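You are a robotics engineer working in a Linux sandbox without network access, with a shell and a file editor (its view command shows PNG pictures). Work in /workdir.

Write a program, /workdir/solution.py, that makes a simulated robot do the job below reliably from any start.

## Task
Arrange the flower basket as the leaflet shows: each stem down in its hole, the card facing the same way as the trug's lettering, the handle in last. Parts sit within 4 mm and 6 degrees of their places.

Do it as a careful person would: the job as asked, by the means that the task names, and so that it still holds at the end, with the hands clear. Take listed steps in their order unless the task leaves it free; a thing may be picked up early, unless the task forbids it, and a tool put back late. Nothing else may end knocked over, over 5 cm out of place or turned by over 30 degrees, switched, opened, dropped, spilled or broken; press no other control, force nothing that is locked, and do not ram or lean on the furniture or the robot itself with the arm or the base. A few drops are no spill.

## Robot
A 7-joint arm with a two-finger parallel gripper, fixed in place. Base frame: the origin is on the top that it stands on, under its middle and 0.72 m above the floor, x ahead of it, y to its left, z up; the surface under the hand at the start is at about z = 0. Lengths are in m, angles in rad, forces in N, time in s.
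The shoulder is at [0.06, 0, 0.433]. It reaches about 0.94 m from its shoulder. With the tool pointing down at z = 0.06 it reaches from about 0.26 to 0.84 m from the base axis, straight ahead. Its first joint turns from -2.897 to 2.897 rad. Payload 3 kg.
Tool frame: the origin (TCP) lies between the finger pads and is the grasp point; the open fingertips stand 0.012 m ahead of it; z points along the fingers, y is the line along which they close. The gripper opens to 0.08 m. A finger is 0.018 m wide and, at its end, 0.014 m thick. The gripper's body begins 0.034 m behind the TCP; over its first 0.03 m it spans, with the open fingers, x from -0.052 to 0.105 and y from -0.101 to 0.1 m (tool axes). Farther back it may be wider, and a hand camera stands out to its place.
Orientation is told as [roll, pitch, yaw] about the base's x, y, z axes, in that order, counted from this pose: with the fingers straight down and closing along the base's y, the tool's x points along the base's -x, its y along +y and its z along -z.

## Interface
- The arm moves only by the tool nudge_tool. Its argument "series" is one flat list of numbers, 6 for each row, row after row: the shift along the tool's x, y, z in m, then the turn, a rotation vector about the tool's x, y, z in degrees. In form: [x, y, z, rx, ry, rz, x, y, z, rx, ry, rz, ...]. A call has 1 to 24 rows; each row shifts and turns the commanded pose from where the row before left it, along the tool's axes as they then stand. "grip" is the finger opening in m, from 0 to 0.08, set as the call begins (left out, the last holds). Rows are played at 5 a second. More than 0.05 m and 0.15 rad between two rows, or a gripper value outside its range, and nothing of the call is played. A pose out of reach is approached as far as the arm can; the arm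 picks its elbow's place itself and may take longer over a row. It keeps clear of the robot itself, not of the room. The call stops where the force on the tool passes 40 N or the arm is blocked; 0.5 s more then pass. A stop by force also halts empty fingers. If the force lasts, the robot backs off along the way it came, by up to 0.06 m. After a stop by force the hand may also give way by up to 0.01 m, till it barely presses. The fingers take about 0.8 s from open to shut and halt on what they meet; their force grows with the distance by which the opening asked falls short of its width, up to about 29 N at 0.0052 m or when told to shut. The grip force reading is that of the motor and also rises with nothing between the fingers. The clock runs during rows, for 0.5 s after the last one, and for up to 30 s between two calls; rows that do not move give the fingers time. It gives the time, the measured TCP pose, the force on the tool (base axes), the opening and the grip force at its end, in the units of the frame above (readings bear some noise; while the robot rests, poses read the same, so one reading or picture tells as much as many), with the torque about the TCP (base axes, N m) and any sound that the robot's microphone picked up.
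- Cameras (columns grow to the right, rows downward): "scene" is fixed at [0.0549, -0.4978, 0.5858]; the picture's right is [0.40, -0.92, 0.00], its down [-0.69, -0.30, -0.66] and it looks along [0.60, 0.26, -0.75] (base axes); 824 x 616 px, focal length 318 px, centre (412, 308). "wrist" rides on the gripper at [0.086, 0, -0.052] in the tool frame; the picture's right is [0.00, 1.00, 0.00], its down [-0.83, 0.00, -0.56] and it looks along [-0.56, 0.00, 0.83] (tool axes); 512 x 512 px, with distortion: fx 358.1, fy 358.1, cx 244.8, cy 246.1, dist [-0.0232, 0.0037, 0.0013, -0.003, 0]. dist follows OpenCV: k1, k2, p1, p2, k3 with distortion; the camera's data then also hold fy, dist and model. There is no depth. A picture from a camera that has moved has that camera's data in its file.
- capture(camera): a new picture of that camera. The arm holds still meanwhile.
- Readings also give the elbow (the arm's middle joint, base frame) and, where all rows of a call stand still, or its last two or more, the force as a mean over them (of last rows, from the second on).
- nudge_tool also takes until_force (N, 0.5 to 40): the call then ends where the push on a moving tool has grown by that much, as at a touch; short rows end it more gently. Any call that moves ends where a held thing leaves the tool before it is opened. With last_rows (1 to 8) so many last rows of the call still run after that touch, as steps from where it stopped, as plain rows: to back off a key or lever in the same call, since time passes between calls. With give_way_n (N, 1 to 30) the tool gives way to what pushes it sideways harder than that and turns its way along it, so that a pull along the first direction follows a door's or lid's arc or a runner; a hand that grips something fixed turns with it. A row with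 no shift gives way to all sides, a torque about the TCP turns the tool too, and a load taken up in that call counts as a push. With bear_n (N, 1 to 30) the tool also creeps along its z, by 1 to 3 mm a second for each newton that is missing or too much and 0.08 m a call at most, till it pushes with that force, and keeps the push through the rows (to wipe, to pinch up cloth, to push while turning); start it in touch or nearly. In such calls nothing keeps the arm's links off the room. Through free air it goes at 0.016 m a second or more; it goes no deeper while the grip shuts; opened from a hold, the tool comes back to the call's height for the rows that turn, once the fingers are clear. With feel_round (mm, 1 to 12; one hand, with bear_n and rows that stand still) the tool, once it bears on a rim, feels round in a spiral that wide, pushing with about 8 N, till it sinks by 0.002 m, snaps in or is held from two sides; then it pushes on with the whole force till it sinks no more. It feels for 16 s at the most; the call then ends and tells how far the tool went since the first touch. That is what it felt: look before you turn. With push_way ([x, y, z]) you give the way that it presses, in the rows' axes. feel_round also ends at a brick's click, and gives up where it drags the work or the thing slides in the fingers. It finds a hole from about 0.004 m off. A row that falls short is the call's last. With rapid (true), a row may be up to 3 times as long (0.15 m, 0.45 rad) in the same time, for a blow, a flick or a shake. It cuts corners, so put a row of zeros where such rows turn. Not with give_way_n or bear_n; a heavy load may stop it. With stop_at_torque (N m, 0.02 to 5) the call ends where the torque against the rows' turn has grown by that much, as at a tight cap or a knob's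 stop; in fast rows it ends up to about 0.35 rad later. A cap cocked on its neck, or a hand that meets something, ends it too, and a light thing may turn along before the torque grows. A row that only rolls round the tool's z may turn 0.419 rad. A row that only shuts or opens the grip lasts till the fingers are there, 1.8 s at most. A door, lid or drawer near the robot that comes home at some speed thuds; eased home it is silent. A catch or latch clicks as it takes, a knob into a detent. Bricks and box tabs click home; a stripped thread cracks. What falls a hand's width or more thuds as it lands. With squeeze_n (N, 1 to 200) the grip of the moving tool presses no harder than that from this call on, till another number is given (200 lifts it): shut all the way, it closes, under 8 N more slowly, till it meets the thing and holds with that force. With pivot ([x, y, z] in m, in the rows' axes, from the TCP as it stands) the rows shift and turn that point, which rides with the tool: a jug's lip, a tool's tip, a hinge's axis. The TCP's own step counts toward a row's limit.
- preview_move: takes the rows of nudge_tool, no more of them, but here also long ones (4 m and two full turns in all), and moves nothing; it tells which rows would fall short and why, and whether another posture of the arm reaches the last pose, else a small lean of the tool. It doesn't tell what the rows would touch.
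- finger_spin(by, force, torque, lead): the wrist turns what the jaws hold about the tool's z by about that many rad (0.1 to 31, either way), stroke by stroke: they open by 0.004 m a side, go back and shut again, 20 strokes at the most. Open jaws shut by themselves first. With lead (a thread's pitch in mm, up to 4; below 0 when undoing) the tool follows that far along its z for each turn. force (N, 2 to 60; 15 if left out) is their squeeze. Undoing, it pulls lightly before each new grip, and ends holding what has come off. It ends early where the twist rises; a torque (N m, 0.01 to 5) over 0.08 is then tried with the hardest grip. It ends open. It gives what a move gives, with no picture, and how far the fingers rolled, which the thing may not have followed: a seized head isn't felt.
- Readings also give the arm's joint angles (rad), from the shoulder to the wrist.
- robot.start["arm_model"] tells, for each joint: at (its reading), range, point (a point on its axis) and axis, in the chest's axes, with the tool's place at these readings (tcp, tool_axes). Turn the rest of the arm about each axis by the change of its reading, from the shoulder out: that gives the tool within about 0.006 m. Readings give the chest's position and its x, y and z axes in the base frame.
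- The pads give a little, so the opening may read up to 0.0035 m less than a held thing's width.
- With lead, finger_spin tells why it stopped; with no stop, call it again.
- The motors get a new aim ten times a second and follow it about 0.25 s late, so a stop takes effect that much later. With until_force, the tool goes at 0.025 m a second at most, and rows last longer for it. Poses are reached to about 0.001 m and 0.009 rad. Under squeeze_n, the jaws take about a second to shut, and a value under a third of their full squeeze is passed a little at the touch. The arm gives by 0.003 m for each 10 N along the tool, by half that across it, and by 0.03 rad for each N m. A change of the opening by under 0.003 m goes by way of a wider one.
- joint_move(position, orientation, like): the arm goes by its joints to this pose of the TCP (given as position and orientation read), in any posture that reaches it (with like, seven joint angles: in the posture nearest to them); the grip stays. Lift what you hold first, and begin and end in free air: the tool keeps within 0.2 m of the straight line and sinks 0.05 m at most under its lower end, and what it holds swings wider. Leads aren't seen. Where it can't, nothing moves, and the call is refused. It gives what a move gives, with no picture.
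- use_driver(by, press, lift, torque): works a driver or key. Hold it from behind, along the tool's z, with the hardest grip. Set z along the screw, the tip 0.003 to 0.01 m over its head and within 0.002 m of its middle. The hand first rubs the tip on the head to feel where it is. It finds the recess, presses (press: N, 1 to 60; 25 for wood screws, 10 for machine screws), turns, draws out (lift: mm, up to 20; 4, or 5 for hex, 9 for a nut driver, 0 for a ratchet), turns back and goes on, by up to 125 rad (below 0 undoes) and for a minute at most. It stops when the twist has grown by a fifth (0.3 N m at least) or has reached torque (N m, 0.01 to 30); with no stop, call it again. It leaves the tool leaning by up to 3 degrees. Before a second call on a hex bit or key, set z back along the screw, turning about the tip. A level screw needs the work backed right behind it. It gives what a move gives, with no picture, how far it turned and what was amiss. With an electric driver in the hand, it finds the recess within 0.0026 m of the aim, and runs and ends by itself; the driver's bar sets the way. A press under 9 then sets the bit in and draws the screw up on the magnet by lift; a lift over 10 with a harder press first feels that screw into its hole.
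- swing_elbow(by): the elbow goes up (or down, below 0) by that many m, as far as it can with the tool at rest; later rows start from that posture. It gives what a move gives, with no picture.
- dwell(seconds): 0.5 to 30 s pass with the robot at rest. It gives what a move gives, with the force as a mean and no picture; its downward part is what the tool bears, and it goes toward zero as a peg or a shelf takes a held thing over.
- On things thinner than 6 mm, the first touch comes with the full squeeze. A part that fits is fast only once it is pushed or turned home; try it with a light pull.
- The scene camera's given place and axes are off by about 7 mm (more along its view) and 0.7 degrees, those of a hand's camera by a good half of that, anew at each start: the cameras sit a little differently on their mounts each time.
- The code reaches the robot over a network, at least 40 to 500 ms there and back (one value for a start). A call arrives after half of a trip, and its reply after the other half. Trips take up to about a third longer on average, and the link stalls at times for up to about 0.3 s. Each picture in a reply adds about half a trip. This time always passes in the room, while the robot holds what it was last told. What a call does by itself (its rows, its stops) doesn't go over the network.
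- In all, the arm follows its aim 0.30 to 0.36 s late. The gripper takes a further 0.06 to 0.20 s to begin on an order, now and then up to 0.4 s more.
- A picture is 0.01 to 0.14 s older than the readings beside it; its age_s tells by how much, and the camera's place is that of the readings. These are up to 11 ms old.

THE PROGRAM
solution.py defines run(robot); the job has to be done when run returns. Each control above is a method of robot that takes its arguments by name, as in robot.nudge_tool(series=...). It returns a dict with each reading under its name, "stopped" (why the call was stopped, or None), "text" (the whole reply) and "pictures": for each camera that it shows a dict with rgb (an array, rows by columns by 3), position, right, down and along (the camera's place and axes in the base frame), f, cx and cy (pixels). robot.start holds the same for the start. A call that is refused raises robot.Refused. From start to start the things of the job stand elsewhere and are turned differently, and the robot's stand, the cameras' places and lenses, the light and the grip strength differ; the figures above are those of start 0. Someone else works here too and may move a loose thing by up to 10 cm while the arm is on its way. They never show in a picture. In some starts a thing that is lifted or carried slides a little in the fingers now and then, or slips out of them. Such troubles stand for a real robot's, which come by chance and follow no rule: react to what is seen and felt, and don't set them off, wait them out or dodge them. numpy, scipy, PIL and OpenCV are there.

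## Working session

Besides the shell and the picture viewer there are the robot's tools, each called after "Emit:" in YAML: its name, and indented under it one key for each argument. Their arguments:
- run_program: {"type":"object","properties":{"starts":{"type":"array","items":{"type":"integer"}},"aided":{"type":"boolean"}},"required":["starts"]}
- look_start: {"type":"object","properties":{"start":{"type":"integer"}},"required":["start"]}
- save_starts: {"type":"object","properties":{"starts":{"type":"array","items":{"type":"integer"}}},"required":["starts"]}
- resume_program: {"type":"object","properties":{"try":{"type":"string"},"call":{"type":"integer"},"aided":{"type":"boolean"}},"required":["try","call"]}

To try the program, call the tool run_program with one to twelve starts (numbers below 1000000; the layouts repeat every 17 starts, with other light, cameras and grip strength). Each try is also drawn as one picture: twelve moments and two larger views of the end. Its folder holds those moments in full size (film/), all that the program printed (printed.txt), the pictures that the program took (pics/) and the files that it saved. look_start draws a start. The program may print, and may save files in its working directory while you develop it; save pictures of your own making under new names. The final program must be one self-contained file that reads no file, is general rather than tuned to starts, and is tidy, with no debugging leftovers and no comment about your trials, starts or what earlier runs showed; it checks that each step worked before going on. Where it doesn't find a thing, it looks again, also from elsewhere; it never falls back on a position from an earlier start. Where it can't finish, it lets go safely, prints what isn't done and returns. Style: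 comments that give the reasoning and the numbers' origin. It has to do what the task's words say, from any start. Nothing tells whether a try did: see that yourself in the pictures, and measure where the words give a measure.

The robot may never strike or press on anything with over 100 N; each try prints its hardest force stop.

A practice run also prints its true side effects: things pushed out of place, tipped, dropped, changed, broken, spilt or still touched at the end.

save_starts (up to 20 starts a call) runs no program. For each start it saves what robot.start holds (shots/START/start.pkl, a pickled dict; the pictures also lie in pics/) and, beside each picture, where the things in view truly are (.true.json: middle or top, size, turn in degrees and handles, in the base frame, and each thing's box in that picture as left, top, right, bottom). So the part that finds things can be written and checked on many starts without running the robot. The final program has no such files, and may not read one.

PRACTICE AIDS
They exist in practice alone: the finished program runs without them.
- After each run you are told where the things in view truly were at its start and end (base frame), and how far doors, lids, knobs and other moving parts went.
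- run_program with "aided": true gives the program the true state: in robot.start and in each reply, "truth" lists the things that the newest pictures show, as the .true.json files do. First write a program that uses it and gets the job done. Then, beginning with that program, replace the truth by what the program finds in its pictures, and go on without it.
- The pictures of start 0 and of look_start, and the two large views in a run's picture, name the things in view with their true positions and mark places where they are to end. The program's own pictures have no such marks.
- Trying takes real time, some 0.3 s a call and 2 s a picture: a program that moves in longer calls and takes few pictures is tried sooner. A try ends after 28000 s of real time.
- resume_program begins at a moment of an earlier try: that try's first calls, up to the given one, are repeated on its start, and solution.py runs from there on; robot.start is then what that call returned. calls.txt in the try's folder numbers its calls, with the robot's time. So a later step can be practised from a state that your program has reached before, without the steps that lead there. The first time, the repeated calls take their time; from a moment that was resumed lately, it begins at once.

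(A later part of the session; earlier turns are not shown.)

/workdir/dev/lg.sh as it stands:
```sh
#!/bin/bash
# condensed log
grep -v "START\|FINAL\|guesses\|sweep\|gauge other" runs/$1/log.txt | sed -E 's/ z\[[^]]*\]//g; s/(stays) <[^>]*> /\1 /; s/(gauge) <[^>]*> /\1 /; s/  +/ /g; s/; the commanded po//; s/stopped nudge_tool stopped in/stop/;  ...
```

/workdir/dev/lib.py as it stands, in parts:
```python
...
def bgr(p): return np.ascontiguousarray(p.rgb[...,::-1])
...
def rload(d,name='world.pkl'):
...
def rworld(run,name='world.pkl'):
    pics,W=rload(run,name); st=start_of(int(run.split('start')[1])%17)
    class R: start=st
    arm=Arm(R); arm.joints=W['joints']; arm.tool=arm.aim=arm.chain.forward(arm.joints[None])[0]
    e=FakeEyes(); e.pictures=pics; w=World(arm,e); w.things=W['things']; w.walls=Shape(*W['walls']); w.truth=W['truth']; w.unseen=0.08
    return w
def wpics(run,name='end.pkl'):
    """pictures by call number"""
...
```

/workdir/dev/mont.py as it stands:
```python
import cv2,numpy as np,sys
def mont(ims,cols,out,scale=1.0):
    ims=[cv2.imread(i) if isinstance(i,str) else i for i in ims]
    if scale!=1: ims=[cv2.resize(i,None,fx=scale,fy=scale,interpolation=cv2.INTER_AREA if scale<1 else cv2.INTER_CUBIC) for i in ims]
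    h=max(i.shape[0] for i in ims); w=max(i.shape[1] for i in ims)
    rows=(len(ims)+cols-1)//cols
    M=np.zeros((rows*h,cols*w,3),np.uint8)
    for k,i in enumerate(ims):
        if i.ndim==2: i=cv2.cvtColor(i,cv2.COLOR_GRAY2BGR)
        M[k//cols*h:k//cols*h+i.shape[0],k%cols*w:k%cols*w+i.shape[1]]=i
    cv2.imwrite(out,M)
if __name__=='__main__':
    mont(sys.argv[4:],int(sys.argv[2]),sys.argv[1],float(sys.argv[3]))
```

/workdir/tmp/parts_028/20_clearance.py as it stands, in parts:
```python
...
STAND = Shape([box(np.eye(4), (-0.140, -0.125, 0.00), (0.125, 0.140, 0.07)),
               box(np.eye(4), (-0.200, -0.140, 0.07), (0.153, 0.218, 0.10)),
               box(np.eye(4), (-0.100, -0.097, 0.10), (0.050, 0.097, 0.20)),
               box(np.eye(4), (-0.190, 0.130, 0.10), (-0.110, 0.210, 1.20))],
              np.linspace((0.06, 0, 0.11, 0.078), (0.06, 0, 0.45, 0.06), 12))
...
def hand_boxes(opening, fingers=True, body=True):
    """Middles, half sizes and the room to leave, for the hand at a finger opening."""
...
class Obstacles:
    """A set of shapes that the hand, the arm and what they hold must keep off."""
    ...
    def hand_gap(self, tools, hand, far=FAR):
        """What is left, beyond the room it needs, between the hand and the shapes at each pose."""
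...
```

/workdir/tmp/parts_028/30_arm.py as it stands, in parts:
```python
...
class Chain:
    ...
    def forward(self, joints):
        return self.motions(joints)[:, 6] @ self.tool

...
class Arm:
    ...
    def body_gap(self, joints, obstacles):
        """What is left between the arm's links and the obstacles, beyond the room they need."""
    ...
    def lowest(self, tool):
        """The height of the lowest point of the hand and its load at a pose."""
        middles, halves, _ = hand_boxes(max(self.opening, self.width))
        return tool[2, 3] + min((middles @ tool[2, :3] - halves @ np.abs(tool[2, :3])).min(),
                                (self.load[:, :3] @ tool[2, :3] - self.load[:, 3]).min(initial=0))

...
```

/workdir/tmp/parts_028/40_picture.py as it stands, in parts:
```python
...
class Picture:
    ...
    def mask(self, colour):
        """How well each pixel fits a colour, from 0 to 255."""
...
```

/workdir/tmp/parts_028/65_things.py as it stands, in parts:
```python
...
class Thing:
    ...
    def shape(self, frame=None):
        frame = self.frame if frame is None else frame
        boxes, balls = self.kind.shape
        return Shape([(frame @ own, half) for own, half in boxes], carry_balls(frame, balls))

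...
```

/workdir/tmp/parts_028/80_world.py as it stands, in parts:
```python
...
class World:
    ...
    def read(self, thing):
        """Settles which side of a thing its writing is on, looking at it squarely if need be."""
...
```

```bash
cd /workdir && cat parts/88_gauge.py; cat parts/70_fit.py; cat tmp/m2.py; for s in 85 87 90 91 94 95 96; do dev/lg.sh 028_start$s 185 | sed -n '/PLAN handle/,$p' | grep "gauge"; done
```

```text
# ---------------------------------------------------------------------------------------------
# Gauging: how a thing sits in the fingers. The pads leave it free to slide in their plane and to
# turn about the line between them. The pivot is the gripped point with the tool's axes.
# ---------------------------------------------------------------------------------------------

# In the hand the card's tip matters most, so it is a part of its own. Its top rim is left out:
# in the hand's shade either of its two edges may look like the outline.
HELD_CARD = replace(CARD, parts=[CARD.parts[0], Part("wood", lathe((4, 1.95), (45.5, 1.95)), 0.003),
                                 Part("wood", lathe((0, 0.3), (0.25, 1), (1, 1.7), (2, 1.95)), 0.0002)])
CARD_RIM = (-0.03, -0.005, 0.072), (0.03, 0.002, 0.077)
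# The handle's round tips show only once it is out of its blocks.
HELD_HANDLE = replace(HANDLE, parts=HANDLE.parts + [
    Part("wood", tip + lathe(*profile), spacing) for tip, _ in TIPS
    for profile, spacing in ((((0, 0.5), (0.5, 2), (1.6, 3.5), (3.2, 4.5), (5, 4.7)), 0.0005), (((7, 4.7), (28, 4.7)), 0.004))])
# Rings round the brick's holes: one just inside the rims of their chamfers, and two outside.
RINGS = np.array([HOLES[:, None] + lathe((0, radius), count=12) for radius in (3.8, 5.2, 6.6)]).reshape(-1, 3)


def slipped(frame, pivot, slides, turns):
    """The frames of a held thing after some slides along its own z and turns between the pads."""
    return frame @ pivot @ pose(slides[:, None] * pivot[2, :3] * (1, 0, 1), spin(turns[:, None] * (0, 1, 0))) @ inverse(pivot)


def gauge_brick(brick, pivot, picture, _):
    """The frame of a held brick, and whether the picture tells it. Its ends seldom show, so it goes
    by its holes: the shade changes across their rims, by 10 % on average, and not just outside."""

    def merits(frames):
        pixels = picture.pixels(carry(frames, RINGS)).reshape(len(frames), 3, -1, 2)
        shades, shown = np.log(picture.sample(picture.rgb, pixels)[..., 1] + 0.02), picture.shows(pixels[:, 2])
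        changes = np.minimum(np.abs(np.diff(shades, axis=1)), 0.15)
        return ((changes[:, 0] - changes[:, 1]) * shown).sum(1) / (shown.sum(1) + 10)

    def moved(frame, steps):
        return frame @ pivot @ pose(steps[:, :3], spin(steps[:, 3:])) @ inverse(pivot)

    def climbed(frame):
        for size in np.geomspace(1, 0.15, 14):
            steps = chance.normal(0, size, (200, 6)) * (0.002, 0.0003, 0.001, 0.003, 0.015, 0.003)
            steps[0] = 0
            frames = moved(frame, steps)
            frame = frames[merits(frames).argmax()]
        return merits(frame[None])[0], frame

    chance = np.random.default_rng(0)
    fits = [climbed(brick.frame)]
    if fits[0][0] < 0.07:
        steps = lattice(np.arange(-0.016, 0.016, 0.001), np.arange(-0.008, 0.014, 0.0015), np.arange(-0.45, 0.45, 0.02))
        frames = moved(brick.frame, steps @ np.eye(6)[[0, 2, 4]])
        fits += map(climbed, frames[cheapest(-np.concatenate(list(map(merits, np.array_split(frames, 50)))))[:6]])
    merit, frame = max(fits, key=lambda fit: fit[0])
    note("gauge brick", fits[0][0], merit)
    return (frame, True) if merit > 0.05 else (brick.frame, False)


def gauge_rigid(thing, pivot, picture, fingers):
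    """The frame of a held card or handle, and whether the picture tells it."""

    def fitted(start, cost):
        seen = Thing({CARD: HELD_CARD, HANDLE: HELD_HANDLE}.get(thing.kind, thing.kind), start)
        screens = Obstacles(fingers.shapes + [Shape([box(start, *CARD_RIM)])] * (thing.kind is CARD))
        doubts = (0.001, 0.0005, 0.002, 0.03, 0.05, 0.03)
        match, = fit_outlines([Fit(seen, [picture], doubts, pivot, screens)], REACHES[2:])
        return match.found - cost, seen.frame

    # Mostly it sits as it was taken, so a fit from another start has to be clearly better.
    fits = [fitted(thing.frame, 0)]
    if fits[0][0] < 0.9:
        slides, turns, _ = lattice(np.linspace(-0.012, 0.008, 6), np.linspace(-0.7, 0.7, 15), 0).T
        fits += map(fitted, slipped(thing.frame, pivot, slides, turns), 0.05 + 4 * np.abs(slides) + 0.2 * np.abs(turns))
    merit, frame = max(fits, key=lambda fit: fit[0])
    note("gauge rigid", fits[0][0], merit)
    if merit < 0.25:
        return thing.frame, False
    if thing.kind is HANDLE:  # a fit is held back toward its start, and the long legs magnify what is left
        frame = fitted(fitted(frame, 0)[1], 0)[1]
    return frame, True


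def stem_ends(flower, side, picture):
    """Looks along a flower's stem for its tip and its neck. Yields those that show, each as a point
    in the flower's frame, the picture's row that it is at, and how many rows that may be off."""
    stalk, head = flower.kind.parts[:2]
    zs = np.arange(-0.05, 0.14, 0.00025)
    across_it = np.linspace(-0.003, 0.003, 13)[:, None] * side
    pixels = picture.pixels(carry(flower.frame, zs[:, None] * UP)[:, None] + across_it)
    # Glints wash out the stem's colour, but it stays greener than what is on both sides of it.
    red, green, blue = np.log(ndimage.uniform_filter(picture.sample(picture.rgb, pixels), (7, 2, 1)) + 0.02).T
    tint, greens = green - (red + blue) / 2, picture.sample(picture.mask("green"), pixels)
    thin = ramp(tint[6] - np.maximum(tint[1], tint[12]), 0.045, 0.05)
    thick = np.maximum(greens[:, [2, 10]].mean(1), picture.sample(picture.mask(head.colour), pixels[:, 6]))
    shown = picture.shows(pixels[:, 6])
    off_green = shown & (greens[:, [0, 12]].max(1) < 0.5)
    # Blur puts the tip 0.6 mm farther out, and the round calyx the neck as much farther in.
    for z, signs, clear, length, within, doubt in (
            (-0.0006, thin, off_green, 32, 0.05, 2),
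            (stalk.points[:, 2].max() + 0.0006, thick, shown, 16, 0.012, 4)):
        rise = ndimage.correlate1d(signs, np.repeat([-1, 0, 1], (length, 1, length)) / length)
        rise *= ndimage.minimum_filter1d(clear, length) * np.sqrt(np.maximum(1 - ((zs - z) / within) ** 2, 0))
        note("stem end", z, 1000 * (zs[rise.argmax()] - z), rise.max())
        if rise.max() > 0.55:
            yield z * UP, pixels[rise.argmax(), 6, 1], doubt


def gauge_flower(flower, pivot, picture, fingers):
    """The frame of a held flower, and whether its tip shows. In the shut fingers it looks pressed to
    55 % of its width. Its outline tells how it lies between them, and the ends of its stem how it
    has slid and turned."""
    flatten = pivot @ np.diag([1, 0.55, 1, 1]) @ inverse(pivot)
    parts = [part._replace(points=carry(flatten, part.points)) for part in flower.kind.parts]
    seen = Thing(replace(flower.kind, parts=parts), flower.frame)
    fit_outlines([Fit(seen, [picture], (1e-5, 0.0005, 1e-5, 0.03, 1e-5, 0.03), pivot, fingers)], REACHES[2:])
    slides, turns, _ = lattice(np.arange(-0.008, 0.0081, 0.0004), np.arange(-0.5, 0.5, 0.002), 0).T
    frames = slipped(seen.frame, pivot, slides, turns)
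    # The squeeze pushes a head up to 3 mm along its stem; turns are rare, but may be large.
    costs = 2 * np.log1p((slides / 0.003) ** 2) + 1.5 * np.log1p((turns / 0.015) ** 2)
    ends = list(stem_ends(seen, seen.frame[:3, :3] @ pivot[:3, 1], picture))
    for point, row, doubt in ends:
        costs += ((picture.pixels(carry(frames, point))[:, 1] - row) / doubt) ** 2 / 2
    return frames[costs.argmin()], any(point[2] < 0 for point, _, _ in ends)


# ---------------------------------------------------------------------------------------------
# Fitting a thing's outline to pictures.
# ---------------------------------------------------------------------------------------------


def outline(parts, frame, picture):
    """Points along the outline of a thing as a picture sees it, each with a second point a
    little farther along, and with the index of its part."""
    hulls, found = [], []
    for index, part in enumerate(parts):
        points = carry(frame, part.points)
        local = (points - picture.eye) @ picture.frame[:3, :3]
        if local[:, 2].min() < 0.008:
            continue
        plane = local[:, :2] / local[:, 2:]
        order = cv2.convexHull(plane.astype(np.float32), returnPoints=False)[:, 0]
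        ring = np.append(order, order[0])
        sides = np.diff(plane[ring], axis=0)
        outward = unit(sides[:, ::-1] * (1, -1))
        hulls.append((outward, (outward * plane[order]).sum(1)))
        steps = np.diff(points[ring], axis=0)
        run = np.concatenate([[0], np.cumsum(norm(steps))])
        at = np.arange(part.spacing / 2, run[-1], part.spacing)
        side = np.searchsorted(run, at) - 1
        along = unit(steps)[side]
        found.append((points[order][side] + along * (at - run[side])[:, None], along, index))
    result = [(np.zeros((0, 3)), np.zeros((0, 3)), np.zeros(0, int))]
    for own, (points, along, index) in enumerate(found):
        local = (points - picture.eye) @ picture.frame[:3, :3]
        free = np.ones(len(points), bool)
        for outward, limits in hulls[:own] + hulls[own + 1:]:
            free &= (local[:, :2] / local[:, 2:] @ outward.T - limits).max(1) > 0.5 / picture.focal
        result.append((points[free], points[free] + 0.001 * along[free], np.full(free.sum(), index)))
    return [np.concatenate(column) for column in zip(*result)]


def edges(parts, frame, picture, reach, screens):
    """Looks across a thing's outline, by reach m or 2 pixels at least, for where its colour ends.
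    Gives the outline's points, how fast each one's pixel goes outward as the point moves
    (pixels a metre), how far out the edge lies (pixels), and how sure that is (0: no edge, below
    0: behind one of the screens)."""
    points, ahead, which = outline(parts, frame, picture)
    pixels = picture.pixels(points)
    seen = picture.shows(pixels)
    points, pixels, which = points[seen], pixels[seen], which[seen]
    if not len(points):
        return points, points, np.zeros(0), np.zeros(0)
    along = unit(picture.pixels(ahead[seen]) - pixels)
    outward = along[:, ::-1] * (1, -1)
    slopes = (picture.pixels(points[:, None] + 1e-4 * np.eye(3)) - pixels[:, None]) @ outward[..., None]
    span = np.clip(reach * picture.scale(points), 2, 30)[:, None]
    steps = np.arange(-np.ceil(span.max()) - 4, np.ceil(span.max()) + 4.1, 0.5)
    lines = pixels[:, None] + steps[:, None] * outward[:, None]
    fit = np.zeros(lines.shape[:2])
    for index in np.unique(which):
        own = which == index
        fit[own] = picture.sample(picture.mask(parts[index].colour), lines[own])
        if parts[index].colour == "card":
            # In the shade it is hardly paler than the board, so it is also told by being of one
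            # shade all round, and unlike what is behind it. Grain changes a shade by about 5 %.
            shades = np.log(picture.sample(picture.rgb, lines[own]) + 0.02)
            like_face = ramp(-norm(shades - np.median(shades[:, :4], (0, 1))), -0.15, 0.1)
            fit[own] = np.maximum(fit[own], like_face) * ramp(norm(shades - shades[:, -4:].mean(1)[:, None]), 0.15, 0.1)
    drop = ndimage.correlate1d(fit, np.array([1, 1, 1, 1, 1, 0, -1, -1, -1, -1, -1]) / 5)
    drop *= (np.abs(steps) <= span) & ndimage.minimum_filter1d(picture.shows(lines), 9)
    best = (drop * (1 - 0.4 * (steps / span) ** 2)).argmax(1)
    # The colour's end is only good to a pixel; the steepest change near it is good to a fifth.
    strip = sum(picture.sample(picture.rgb, lines + shift * along[:, None]) for shift in (-1, 0, 1))
    change = (ndimage.gaussian_filter1d(np.sqrt(strip), 1.2, axis=1, order=1) ** 2).sum(-1)
    offset = steps[best]
    for width in (1.5, 1.0, 1.0):
        near = change * np.exp(-0.5 * ((steps - offset[:, None]) / width) ** 2) + 1e-12
        offset = near @ steps / near.sum(1)
    sure = ramp(drop[np.arange(len(best)), best], 0.45, 0.4)
    sure[screens.hides(picture.eye[None], points)[0]] = -1
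    return points, slopes[..., 0] / 1e-4, offset, sure * np.array([part.trust for part in parts])[which]


def nudged(frame, step):
    return frame @ pose(step[:3], spin(step[3:]))


# A thing, its pictures, how far its pose may be off along and about the axes of a pivot that is
# given in its own frame, and the obstacles that may hide parts of it.
Fit = namedtuple("Fit", "thing pictures doubts pivot screens", defaults=(np.eye(4), Obstacles([])))
# The share of a thing's outline in view that was found, and the share of all that is in view.
Match = namedtuple("Match", "found in_view")
# How far from an outline its edges are looked for, round by round.
REACHES = (0.012, 0.008, 0.005, 0.003, 0.002, 0.001, 0.001)
# The doubts of a thing that stands flat at a known height, and of one that may lie any way.
FLAT, LOOSE = (0.02, 0.02, 1e-5, 1e-5, 1e-5, 0.2), (0.01, 0.01, 0.01, 0.15, 0.15, 0.15)
IN_SOCKET = (0.0005, 0.0005, 0.0002, 0.03, 0.03, 0.2)  # down in a hole it can only lean and turn


def fit_outlines(jobs, reaches, camera=None):
    """Moves things, and if a camera is given its mounting error too, till outlines and edges
    agree. Returns a Match for each."""
    # The data sheet's figures for a hand's camera: 4 mm and 0.4 degrees.
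    doubts = [job.doubts for job in jobs] + [(0.004,) * 3 + (0.007,) * 3] * (camera is not None)
    firmness, moved = 1 / np.concatenate(doubts) ** 2, np.zeros(6 * len(doubts))
    for reach in reaches:
        rows, offsets, sures, spans, owners = [np.zeros((0, len(moved)))], [], [], [], []
        for index, (thing, pictures, _, pivot, screens) in enumerate(jobs):
            for picture in pictures:
                points, slopes, offset, sure = edges(thing.kind.parts, thing.frame, picture, reach, screens)
                row = np.zeros((len(points), len(doubts), 6))
                riders = [(index, thing.frame @ pivot, 1)] + [(-1, picture.frame, -1)] * (camera is not None)
                for slot, frame, sign in riders:
                    turning = np.cross(points - frame[:3, 3], slopes)
                    row[:, slot] = sign * np.hstack([slopes @ frame[:3, :3], turning @ frame[:3, :3]])
                rows.append(row.reshape(len(points), len(moved)))
                offsets += list(offset)
                sures += list(sure)
                spans += list(np.maximum(reach * picture.scale(points), 2))
                owners += [index] * len(points)
        rows, offsets, sures, spans, owners = np.concatenate(rows), *map(np.array, (offsets, sures, spans, owners))
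        step = np.zeros_like(moved)
        for share in (0.6, 0.45, 0.3, 0.3):  # edges far from the others' consensus count less and less
            # Neighbouring edges err alike, so six of them count as one that is good to a pixel.
            weights = np.maximum(sures, 0) / 6 / (1 + ((offsets - rows @ step) / (share * spans)) ** 2) ** 2
            step = np.linalg.solve(rows.T * weights @ rows + np.diag(firmness),
                                   rows.T * weights @ offsets - firmness * moved)
        moved += step
        for job, own in zip(jobs, step.reshape(-1, 6)):
            job.thing.frame = nudged(job.thing.frame @ job.pivot, own) @ inverse(job.pivot)
        if camera is not None:
            camera.error = nudged(camera.error, step[-6:])
    agree = (sures > 0) & (np.abs(offsets - rows @ step) < 0.7 * spans)
    counts = [[each[owners == index].sum() for each in (agree, sures >= 0, sures < 2)] for index in range(len(jobs))]
    return [Match(found / max(shown, 12), shown / max(total, 1)) for found, shown, total in counts]
exec(open('tmp/m1.py').read())
if sys.argv[1]=='plain': HELD_HANDLE=HANDLE
for r,c,p,f,t in D:
    g=inverse(f)@p.tool
    m,h,_=hand_boxes(p.width,body=False); fingers=Obstacles([Shape(list(zip(p.tool@pose(m),h)))]); p.clear[:]=255
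    pivot=pose((0,0,BAR_Z),g[:3,:3]); out=[]
    for sl,tu in ((0,0),(0.004,0.06),(0.002,-0.1),(0.008,0.2)):
        f0=slipped(f,pivot,np.array([sl]),np.array([tu]))[0]; t0=time.process_time()
        fr,ok=gauge_rigid(Thing(HANDLE,f0),pivot,p,fingers); out.append(str(np.round(1000*(carry(fr,MID['cane'])-t[0]['centre'])@f[:3,:3],1))+'!'*(not ok))
    print(r,c,np.round(g[0,2],2),'prior',np.round(1000*(carry(f,MID['cane'])-t[0]['centre'])@f[:3,:3],1),*out,'%.1fs'%(time.process_time()-t0),flush=True)
[484|1038|125] gauge rigid 0.804 0.804
[484|1038|125] gauge <handle [ 0.236 -0.427 0.305] err[-1.9 -1.1 0.3] dtilt0 dyaw179.9> [ 1. -1.1 -1. ] [-0.1 0.2 -0.1] 0.0131
[515|1237|144] gauge rigid 0.539 0.539
[515|1237|144] gauge <handle [0.399 0.145 0.213] err[-0.8 0.4 -0.3] dtilt1 dyaw0.3> [ 0.7 0.3 -0.3] [ 0.3 -0.2 -0.5] 0.0133
[476|980|116] gauge rigid 0.768 0.768
[476|980|116] gauge <handle [0.119 0.332 0.194] err[-1.2 1.4 1.2] dtilt0 dyaw0.2> [ 1.1 -0. -1.6] [-0. 0.3 -0.1] 0.0128
[561|1234|132] gauge rigid 0.381 0.381
[561|1234|133] gauge <handle [ 0.437 -0.084 0.211] err[0. 0.4 0.3] dtilt1 dyaw-179.7> [ 0.7 -0.2 -0.2] [-0.6 -0.4 -0.1] 0.013
[466|1055|155] gauge rigid 0.64 0.64
[466|1055|155] gauge <handle [ 0.453 -0.036 0.233] err[0. 0.3 0.5] dtilt0 dyaw0.6> [-0.7 0.7 -0.4] [-0.1 0.5 0. ] 0.0132
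[482|997|132] gauge rigid 0.82 0.82
[482|997|132] gauge <handle [0.586 0.186 0.234] err[ 1.5 -1. 1.1] dtilt1 dyaw0.3> [ 1. -1. -1.7] [-0.3 0.4 0. ] 0.013
[539|1083|132] gauge rigid 0.438 0.438
[539|1083|132] gauge <handle [ 0.463 -0.046 0.24 ] err[-0.3 -0.3 0.7] dtilt0 dyaw0.3> [0.1 0.4 2.4] [ 0. -0.2 -0.1] 0.0131
```

```bash
cd /workdir && export OMP_NUM_THREADS=1 && cat tmp/m1.py; sed -n '/def mask/,/def /p' parts/40_picture.py; cat > tmp/p5.py <<'E'
exec(open('dev/lib.py').read()); import re
ims=[]
for r,cs in (('028_start92',(622,687)),('028_start93',(492,547,565)),('028_start91',(561,))):
    pics,W=rload(r,'end.pkl')
    for p in pics:
        if p.call in cs: ims.append(np.vstack([bgr(p),cv2.cvtColor(p.mask('wood'),cv2.COLOR_GRAY2BGR)]))
cv2.imwrite('tmp/a.png',cv2.resize(np.hstack(ims),None,fx=0.65,fy=0.65,interpolation=cv2.INTER_AREA))
E
python3 -W ignore tmp/p5.py
```

```text
exec(open('dev/lib.py').read())
fn='tmp/gh27.pkl'
if os.path.exists(fn): D=pickle.load(open(fn,'rb'))
else:
    D=[]
    for d in sorted(glob.glob('runs/027*')):
        L=open(d+'/log.txt').read().split('\n'); calls=[]; fresh=False
        for l in L:
            if 'reached <handle' in l: fresh=True
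            if 'gauge <handle' in l and fresh: calls.append(int(l[1:].split('|')[0])); fresh=False
        if not calls: continue
        P,W=wpics(d[5:])
        for c in calls: D.append((d[5:],c,P[c],held_thing(P[c],HANDLE).frame,[t for t in P[c].truth if 'cane' in t['name']][:1]))
    pickle.dump(D,open(fn,'wb'))
if 'm1' in sys.argv[0]:
  ims=[]
  for r,c,p,f,t in D:
    g=inverse(f)@p.tool; e=1000*(t[0]['centre']-carry(f,MID['cane']))@f[:3,:3]
    print(r,c,np.round(g[:3,2],2),'true-prior',np.round(e,1),t[0]['tilt'],p.width)
    ims.append(cv2.resize(draw(bgr(p).copy(),p,Thing(HANDLE,f)),None,fx=.6,fy=.6,interpolation=cv2.INTER_AREA))
  mont(ims,5,'tmp/a.png')
    def mask(self, colour):
        """How well each pixel fits a colour, from 0 to 255."""
        if not self.masks:
            rgb = self.balanced()
            hue, saturation, value = cv2.split(cv2.cvtColor(rgb, cv2.COLOR_RGB2HSV))
            fits = {name: ramp(-np.abs((hue - middle + 180) % 360 - 180), -off, 6)
                    * ramp(saturation, least, 0.1) * ramp(-saturation, -most, 0.1)
                    for name, (middle, off, least, most) in COLOURS.items()}
            # A thin stem blurs into its ground. Grey, wood and the trug's blue all have their
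            # green halfway between their red and blue, so any more than that is the stem's.
            fits["green"] *= ramp(1 - (rgb[..., 0] + rgb[..., 2]) / (2 * rgb[..., 1]), 0.11, 0.1)
            # The light varies more than twofold over the table, so paper and petals are told by
            # being greyish and brighter than what is round them, or by lying on wood.
            around = cv2.blur(cv2.erode(cv2.blur(value, (7, 7)), np.ones((15, 15))), (51, 51))
            bright = ramp(value / around + 0.5 * cv2.blur(fits["wood"], (41, 41)), 1.5, 0.3)
            fits["pale"] = bright * ramp(-saturation, -0.3, 0.07) * (1 - fits["blue"]) * (1 - fits["green"])
            # In the shade the card is as dark as the table, but it stays cream: its green is 10 to
            # 28 % over its blue, and its red is 5 % less than that of wood with the same share.
            red, green, blue = cv2.split(np.log(cv2.GaussianBlur(rgb, (0, 0), 0.8)))
            cream = ramp(-np.abs(green - blue - 0.195), -0.12, 0.04) * ramp(red - green, 0.02, 0.03) \
                * ramp(0.48 * (green - blue) - (red - green), -0.045, 0.025)
            paper = np.maximum(cream, fits["pale"] * ramp(-saturation, -0.22, 0.06))
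            fits["card"] = cv2.morphologyEx(paper, cv2.MORPH_CLOSE, disc(2))
            # Its pick is a thin line that is browner than its ground, even where that is the board.
            fits["pick"] = fits["wood"] * ramp(cv2.morphologyEx(red - blue, cv2.MORPH_TOPHAT, disc(5)), 0.07, 0.06)
            self.masks = {name: (255 * fit).astype(np.uint8) for name, fit in fits.items()}
        return self.masks[colour]
```

View /workdir/tmp/a.png

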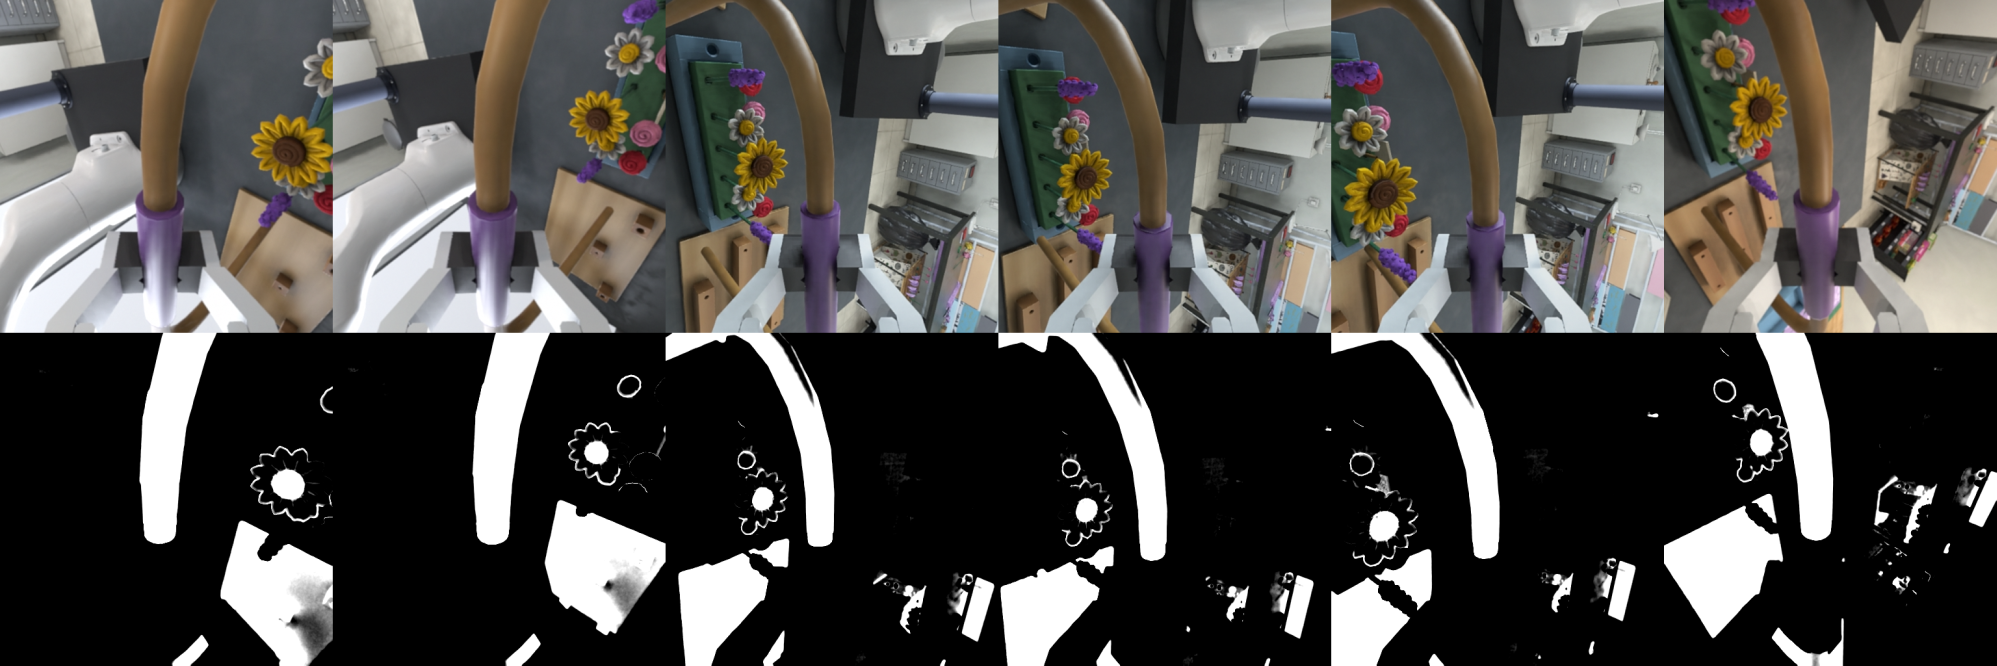

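```bash
cd /workdir && dev/lg.sh 028_start92 175 | grep -v "rows \[\|POSTURE\|follow\|big <\|present\|stem end" | awk '/LAY ANEW|PLAN/{f=1} f' | grep -B9 -A3 "MISHAP there\|40 N\|passed\|blocked" | head -80; grep -n "stopped" runs/028_start92/log.txt | grep -v "as much" | cut -c1-200
```

```text
[128|281|41] went [1] True [ 0.431 0.241 0.454 2.559 -0.693 0.962 1.239]
[129|281|41] stays <trug [0.392 0.149 0.025] err[-0.4 -0.7 0. ] dtilt0 dyaw0.2> 2 0.942 0.831 0.000445
[129|281|41] stays <brick [0.392 0.15 0.041] err[-0.4 -0.5 0. ] dtilt0 dyaw-179.6> 2 0.943 0.755 0.000393
[129|281|41] stays <brick [0.392 0.15 0.041] err[-0.4 -0.4 0. ] dtilt0 dyaw-179.6> 2 0.943 0.755 4.14e-05
[129|281|42] PLAN card in hole 3 of the front row 0.434 <card [ 0.351 -0.18 0.045] err[-0.7 -0.1 0. ] dtilt-1 dyaw1.0> 9/w40/z66/o58
[132|295|45] went [0, 'S', 5] True [-1.576 0.426 0.639 2.705 -1.873 0.141 1.098]
[133|295|45] stays <card [ 0.351 -0.18 0.045] err[-1.1 0. -0.2] dtilt-1 dyaw0.8> 1 0.848 0.798 0.000779
[135|300|45] reached <card [ 0.351 -0.18 0.045] err[-1.1 0. -0.2] dtilt-1 dyaw0.8> [0.1 0.5 0.1] [-0.2 0.5 -0.1]
[136|302|45] gripped 0.0392 0.04
[141|317|47] stop row 7: the force on the tool passed its limit at 49 N (the readings are from af [-0.2, 0.8, 3.4]
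[141|317|47] went [14] False [ 0.077 0.592 -0.503 2.656 -0.981 -0.517 0.424]
[145|337|49] went [18] True [ 0.045 0.07 0.386 2.73 0.147 0.48 -2.639]
[146|337|49] gauge rigid 0.981 0.981
--
[180|416|55] went [0, 'S', 0] True [ 1.923 0.361 -0.307 2.395 -0.239 0.339 -0.529]
[181|416|56] settle <pink rose [0.035 0.567 0.015] err[ 0.2 -0.8 0. ] dtilt-0> 2 0.657 0.927 [0.76 0.78 0.68 0.84 0.66 0.84]
[181|416|56] PLAN pink rose in hole 2 of the front row 0.871 <pink rose [0.035 0.567 0.015] err[ 0.2 -0.8 0. ] dtilt-0> 45/w30/z63/o46
[183|423|57] went [1] True [ 2.414 0.873 -0.538 2.091 -1.084 0.436 -0.578]
[184|423|57] stays <pink rose [0.035 0.567 0.015] err[ 0.5 -0.5 -0. ] dtilt-0> 1 0.93 1 0.000435
[186|428|57] reached <pink rose [0.035 0.567 0.015] err[ 0.5 -0.5 -0. ] dtilt-0> [-0.2 -0.3 0. ] [0.1 0.4 0.6]
[187|430|57] gripped 0.0131 0.03
[190|442|57] went [10] True [ 0.791 -0.471 -0.871 2.976 0.576 0.789 -2.293]
[191|442|57] gauge <pink rose [0.329 0.094 0.236] err[ 3.4 -12.7 -0.6] dtilt29> [3.1 0.2 3.1] [-0.3 28.5 0.2] 0.0131
[191|442|57] MISHAP there is no room to set the pink rose down as it is held
[192|450|59] went [7] True [ 1.831 0.618 -0.12 2.253 -0.079 0.545 -0.305]
[193|452|59] stop row 10: touch [-0.7, -0.4, -0.1]
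[197|460|59] went [1] True [ 1.861 0.508 -0.136 2.016 -0.08 1.203 -0.204]
[199|464|59] went [1] True [ 1.381 0.499 0.101 2.098 0.005 0.915 -1.808]
[200|464|60] settle <pink rose [0.026 0.44 0.015] err[-0.5 -0.2 -0. ] dtilt0> 2 0.771 0.877 [ 0.71 0.58 -0.11 0.74 0.81 0.76 0.81]
[200|464|60] PLAN pink rose in hole 2 of the front row 0.79 <pink rose [0.026 0.44 0.015] err[-0.5 -0.2 -0. ] dtilt0> 45/w30/z63/o46
[202|470|60] went [1] True [ 1.962 0.969 -0.192 1.623 -0.068 1.314 -0.278]
[203|470|61] stays <pink rose [0.026 0.44 0.015] err[-0.3 -0.1 -0. ] dtilt0> 1 0.901 1 0.000213
[205|476|61] reached <pink rose [0.026 0.44 0.015] err[-0.3 -0.1 -0. ] dtilt0> [ 0.9 -0.2 -1.2] [ 0.1 -0.7 0.1]
[206|477|61] gripped 0.0134 0.03
[209|488|61] went [8] True [ 0.597 -0.394 -0.651 2.958 0.709 0.866 -2.388]
[210|488|61] gauge <pink rose [0.329 0.094 0.237] err[ 2.4 -12.2 -2. ] dtilt29> [4. 0.3 4. ] [-0.4 28.5 0.2] 0.0134
[210|488|61] MISHAP there is no room to set the pink rose down as it is held
[211|494|62] went [7] True [ 1.719 0.606 -0.028 2.257 -0.194 0.552 -0.225]
[212|497|62] stop row 10: touch [-0.2, -0.2, 0.7]
[216|505|63] went [1] True [ 1.717 0.504 0.012 2.018 -0.152 1.206 -0.152]
[218|509|63] went [1] True [ 1.274 0.51 0.208 2.1 -0.065 0.909 -1.759]
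[219|509|63] settle <pink rose [0.025 0.441 0.015] err[-0.2 -0.3 0. ] dtilt-0> 2 0.779 0.893 [0.75 0.63 0.7 0.83 0.76 0.83]
[219|509|64] PLAN pink rose in hole 2 of the front row 1.08 <pink rose [0.025 0.441 0.015] err[-0.2 -0.3 0. ] dtilt-0> 45/w30/z63/o46
[221|515|64] went [1] True [ 1.864 0.962 -0.087 1.614 -0.148 1.326 -0.213]
[222|515|64] stays <pink rose [0.025 0.441 0.015] err[ 0. -0. 0.] dtilt-0> 1 0.902 1 0.000393
[224|521|64] reached <pink rose [0.025 0.441 0.015] err[ 0. -0. 0.] dtilt-0> [ 0.3 -0.1 -0.3] [-1. 0.2 0. ]
[225|523|64] gripped 0.0131 0.03
[228|533|65] went [8] True [ 0.504 -0.353 -0.534 2.951 0.773 0.89 -2.436]
[229|533|65] gauge <pink rose [0.329 0.095 0.235] err[ 3.2 -12.5 -2.2] dtilt28> [3.4 0.1 3.4] [-0.1 28.5 0.1] 0.0131
[229|533|65] MISHAP there is no room to set the pink rose down as it is held
[230|541|66] went [8] True [ 1.677 0.614 0.009 2.25 -0.227 0.555 -0.201]
[231|543|66] stop row 10: touch [0.2, 0.6, 0.1]
[235|551|67] went [1] True [ 1.676 0.503 0.054 2.021 -0.175 1.204 -0.133]
142:[141|317|47]   stopped nudge_tool stopped in row 7: the force on the tool passed its limit at 49 N (the readings are from af [-0.2, 0.8, 3.4]
```

```bash
cd /workdir && dev/lg.sh 028_start89 175 | grep -v "rows \[\|POSTURE\|follow\|big <\|present\|stem end\|went" | awk '/LAY ANEW|PLAN/{f=1} f' | grep -B7 -A2 "MISHAP the [prf]" | head -60
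```

```text
[124|246|42] LAY ANEW <pink rose [0.538 0.081 0.015] err[-0.1 0.2 0.1] dtilt-0> rim/w26/z59/o42R 2.82
[127|253|42] stays <pink rose [0.538 0.081 0.015] err[-0.1 -0. 0.1] dtilt-0> 1 0.906 1 0.000275
[129|259|42] reached <pink rose [0.538 0.081 0.015] err[-0.1 -0. 0.1] dtilt-0> [ 0.8 -0.6 -0. ] [0.1 0.2 0.2]
[133|265|42] gripped 0.0177 0.026
[146|296|45] settle <pink rose [ 0.414 -0.345 0.013] err[-0.3 0.5 -1.9] dtilt-5> 2 0.408 0.675 [ 0.49 0.13 -0. 0.53 0.5 0.54 0.49]
[146|296|46] PLAN pink rose in hole 2 of the front row 0.775 <pink rose [ 0.414 -0.345 0.013] err[-0.3 0.5 -1.9] dtilt-5> 45/w30/z63/o46
[149|302|46] stays <pink rose [ 0.414 -0.345 0.013] FALSE? dtilt8> 1 0 1 6.94e-18
[149|302|46] MISHAP the pink rose is no longer where it was
[154|309|47] stays <sunflower [ 0.373 -0.167 0.015] err[ 0.5 -0.4 -0.1] dtilt-0> 2 0.864 1 0.000428
[156|313|48] settle <pink rose [ 0.377 -0.284 0.011] err[-1.5 0.6 0.5] dtilt-1> 2 0.478 0.759 [ 0.46 0.12 -0.02 0.26 0.63 0.4 ]
--
[181|361|51] stays <trug [ 0.554 -0.09 0.025] err[-0. -1.2 0. ] dtilt0 dyaw-0.0> 1 0.667 0.638 0.00125
[181|361|51] stays <brick [ 0.553 -0.088 0.041] err[ 0.4 0.6 -0. ] dtilt0 dyaw0.4> 1 0.915 0.461 0.00141
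[181|361|51] PLAN pink rose in hole 4 of the front row inf None None
[181|361|53] LAY ANEW <pink rose [ 0.222 -0.002 0.01 ] err[ 0.1 -0. 0.1] dtilt-1> -120/w30/z63/o46R 1.77
[184|368|53] stays <pink rose [ 0.221 -0.002 0.01 ] err[-0.5 -0.1 0.1] dtilt-1> 1 0.901 1 0.000885
[186|374|53] reached <pink rose [ 0.221 -0.002 0.01 ] err[-0.5 -0.1 0.1] dtilt-1> [ 0.6 -1. -1. ] [-0.3 -0.2 -0.1]
[187|375|53] gripped 0.0139 0.03
[190|382|53] MISHAP the pink rose did not come free
[195|390|53] stays <flower board [0.32 0.115 0.017] err[0.4 0.4 0. ] dtilt0 dyaw-0.1> 2 0.931 0.995 0.000332
[195|390|53] stays <daisy [0.327 0.086 0.02 ] err[ 0.2 -0.3 0.1] dtilt0> 2 0.825 1 0.000207
[195|390|54] stays <red rose [ 0.308 -0.07 0.015] err[ 0.4 -0.7 -0. ] dtilt0> 2 0.99 1 0.00029
[195|390|54] stays <pink rose [ 0.221 -0.002 0.04 ] err[-2.6 -4.3 29.8] dtilt-1> 2 0.216 1 0.00418
[195|390|54] PLAN pink rose in hole 4 of the front row inf None None
[195|390|55] LAY ANEW <pink rose [0.223 0. 0.04 ] err[-1.2 -1.7 29.8] dtilt-1> -120/w4/z14/o20R 0.841
[198|396|55] stays <pink rose [0.224 0.001 0.04 ] err[-0.2 -1.3 29.8] dtilt-1> 1 0.215 1 0.00127
[200|402|55] reached <pink rose [0.223 0. 0.04 ] err[-1.2 -1.7 29.8] dtilt-1> [-0.6 -0.5 -0.6] [-0.7 -0.3 -0.5]
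[201|403|55] no grip 0
[203|406|55] MISHAP the fingers did not get the pink rose
[208|415|56] stays <flower board [0.32 0.115 0.017] err[0.5 0.3 0. ] dtilt0 dyaw-0.1> 2 0.937 0.99 0.000175
[208|415|56] stays <daisy [0.327 0.086 0.02 ] err[ 0.2 -0.5 0.2] dtilt0> 2 0.861 1 0.000156
--
[330|680|75] above <red rose [ 0.586 -0.161 0.108] err[-5.1 3.6 -2.6] dtilt-19>
[332|684|75] stop row 3: touchs [0.0, -0.2, 0.3]
[332|684|75] felt <red rose [ 0.587 -0.162 0.102] err[-4.9 2.9 -1.9] dtilt-19> [-0.6 0.3] depth 3.87 of 0.028 [ 0. -0.2 0.3] False True
[338|692|75] above <red rose [ 0.591 -0.165 0.11 ] err[-5.8 2.9 -1.8] dtilt-19>
[340|698|75] felt <red rose [ 0.593 -0.166 0.081] err[-7.9 5.2 -3.3] dtilt-25> [6.5 0. ] depth 25.3 of 0.028 [ 1.6 -4.2 4.1] False False
[345|707|76] stays <trug [ 0.553 -0.09 0.025] err[-0.9 -0.5 0. ] dtilt0 dyaw-0.1> 1 0.883 0.638 0.000733
[345|707|76] stays <brick [ 0.554 -0.089 0.041] err[ 0.8 -0.5 -0. ] dtilt0 dyaw-0.1> 1 0.862 0.428 0.000624
[345|707|76] MISHAP the red rose is not in its place
[350|714|77] stays <trug [ 0.554 -0.09 0.025] err[-0.3 -0.7 0. ] dtilt0 dyaw-0.3> 2 0.751 0.868 0.000814
[350|714|77] stays <brick [ 0.554 -0.089 0.041] err[ 0.7 -0.8 -0. ] dtilt0 dyaw-0.3> 2 0.694 0.398 0.000747
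```

```bash
cd /workdir && export OMP_NUM_THREADS=1 && dev/lg.sh 028_start89 175 | grep "^\[3[12][0-9]|" | grep -v "rows\|present"; dev/lg.sh 028_start92 175 | grep "^\[191|"; sed -n '/^def wpics/,$p' dev/lib.py | cut -c1-250; cat > tmp/p6.py <<'E'
exec(open('dev/lib.py').read()); import re
w=rworld('028_start92'); arm=w.arm; q=np.array([[0.077,0.592,-0.503,2.656,-0.981,-0.517,0.424]]); T=arm.chain.forward(q); print(T[0])
for t in w.things: 
    o=Obstacles([t.shape()]); g=(o.hand_gap(T,hand_boxes(0.04))[0],arm.body_gap(q,o)[0])
    if g[0]<0.05: print(t.kind.name,g)
print('stand',Obstacles([STAND]).hand_gap(T,hand_boxes(0.04)),'table',arm.lowest(T[0]))
ims=[]
P,W=wpics('028_start92'); ims.append(bgr(P[191]));ims.append(bgr(P[210]))
P,W=wpics('028_start89'); ims+=[bgr(P[c]) for c in P if 318<=c<=330]
mont(ims,4,'tmp/a.png')
E
python3 -W ignore tmp/p6.py;  sed -n '136,146p' runs/028_start92/calls.txt
```

```text
[310|645|74] reached <red rose [ 0.403 -0.257 0.013] err[-0.8 0.3 -1.8] dtilt-5> [-1.1 0.6 -0.7] [-0.3 -0.4 0.2]
[311|646|74] gripped 0.014 0.03
[315|659|75] went [1, 'S', 1] True [-0.333 0.756 0.031 1.527 -0.04 1.47 -3.163]
[316|659|75] stem end -0.0006 10.1 0.976
[316|659|75] stem end 0.0471 -1.35 0.923
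[316|659|75] gauge <red rose [ 0.595 -0.175 0.162] err[-6.7 1.9 -0.9] dtilt13> [ 0.9 -0.1 1.3] [ -0.1 -15.8 0.1] 0.014
[317|661|75] went [1] True [-0.346 0.581 0.03 1.927 0.066 0.963 -2.988]
[318|661|75] stays <trug [ 0.554 -0.089 0.025] err[-0.3 -0.4 0. ] dtilt0 dyaw-0.2> 2 0.559 0.719 0.000493
[318|661|75] stays <brick [ 0.554 -0.089 0.041] err[ 0.9 -0.6 -0. ] dtilt0 dyaw-0.2> 2 0.88 0.581 0.000862
[323|669|75] above <red rose [ 0.588 -0.163 0.111] err[-5.7 3. -1.9] dtilt-19>
[324|672|75] stop row 12: touch [0.1, 0.2, 0.8]
[324|672|75] felt <red rose [ 0.589 -0.163 0.102] err[-5.2 3. -2.1] dtilt-19> [1. 0.6] depth 4.06 of 0.028 [0.1 0.2 0.8] False True
[191|442|57] stem end -0.0006 -15.4 0.947
[191|442|57] stem end 0.0471 -0.35 0.763
[191|442|57] gauge <pink rose [0.329 0.094 0.236] err[ 3.4 -12.7 -0.6] dtilt29> [3.1 0.2 3.1] [-0.3 28.5 0.2] 0.0131
[191|442|57] MISHAP there is no room to set the pink rose down as it is held
[191|442|59] rows [ 1.8215 0.6177 -0.114 2.2546 -0.0818 0.5402 -0.3041]
def wpics(run,name='end.pkl'):
    """pictures by call number"""
    d='/workdir/runs/'+run; W=pickle.load(open(d+'/'+name,'rb')); cam=Camera(); cam.error=W['error']; cam.balance=W['balance']; out={}
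    files=sorted(glob.glob(d+'/pics/*_wrist.png'),key=lambda f:int(os.path.basename(f).split('_')[0]))[1:]
    js=[json.load(open(f[:-3]+'json')) for f in files]; i=0
    for m in W['pics']:
        eye=carry(m['tool'],(0.086,0,-0.052))
        while i<len(files) and norm(eye-js[i]['position'])>0.004: i+=1
        if i==len(files): break
        j=dict(js[i]); j['rgb']=cv2.imread(files[i])[...,::-1]; i+=1
        p=Picture(j,cam); p.__dict__.update(m); blank_fingers(p,p.tool,p.width); out[m['call']]=p
    W['things']=[Thing(KINDS[n],f) for n,f in W['things']]
    return out,W
def held_thing(p,kind):
    src=np.concatenate([q.points for q in kind.parts]); dst=carry(p.tool,np.concatenate(p.held))
    R,_=Rotation.align_vectors(dst-dst.mean(0),src-src.mean(0)); R=R.as_matrix(); return Thing(kind,pose(dst.mean(0)-R@src.mean(0),R))
def topmap(things,c,r=0.3,size=500,walls=None,extra=()):
    im=np.full((size,size,3),60,np.uint8); s=size/2/r
    P=lambda p:(np.column_stack([size/2-(p[:,1]-c[1])*s,size/2-(p[:,0]-c[0])*s])).round().astype(np.int32)
    COL={'trug':(200,120,40),'brick':(40,160,40),'red rose':(0,0,255),'pink rose':(200,150,255),'daisy':(255,255,255),'sunflower':(0,230,255),'lavender':(255,60,170),'handle':(60,140,200),'card':(220,220,220),'leaflet':(180,180,180)}
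    items=[(STAND,(110,110,110))]+([(walls,(30,30,90))] if walls else [])+[(t.shape(),COL.get(t.kind.name,(70,110,150))) for t in sorted(things,key=lambda t:t.kind not in CARRIERS)]+[(e,(0,255,0)) for e in extra]
    for sh,col in items:
        for f,h in sh.boxes:
            H=cv2.convexHull(P(carry(f,corners(-h,h))))
            if col!=(0,255,0): cv2.fillConvexPoly(im,H,col)
            cv2.polylines(im,[H],True,(0,0,0) if col!=(0,255,0) else col,1)
        for b,p in zip(sh.balls,P(sh.balls[:,:3])): cv2.circle(im,tuple(map(int,p)),max(int(b[3]*s),1),col,-1)
    return im
def handshape(tool,opening):
    m,h,_=hand_boxes(opening); return Shape(list(zip(tool@pose(m),h)))
[[-0.9344 -0.2273  0.2743  0.4468]
 [-0.2167  0.9738  0.0685 -0.0747]
 [-0.2827  0.0045 -0.9592  0.106 ]
 [ 0.      0.      0.      1.    ]]
handle (np.float64(-0.036378212980131566), np.float64(0.011514093972481883))
card (np.float64(0.04358637414356868), np.float64(0.12980129911450738))
brick (np.float64(0.04705424545890001), np.float64(0.1427128977994382))
stand [0.06] table 0.09170478469254927
136 302.4 s nudge_tool
137 305.3 s nudge_tool
138 307.1 s nudge_tool
139 314.0 s nudge_tool
140 315.1 s nudge_tool
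141 317.2 s nudge_tool
142 319.8 s nudge_tool
143 327.6 s nudge_tool
144 333.3 s nudge_tool
145 337.2 s nudge_tool
146 337.4 s capture
```

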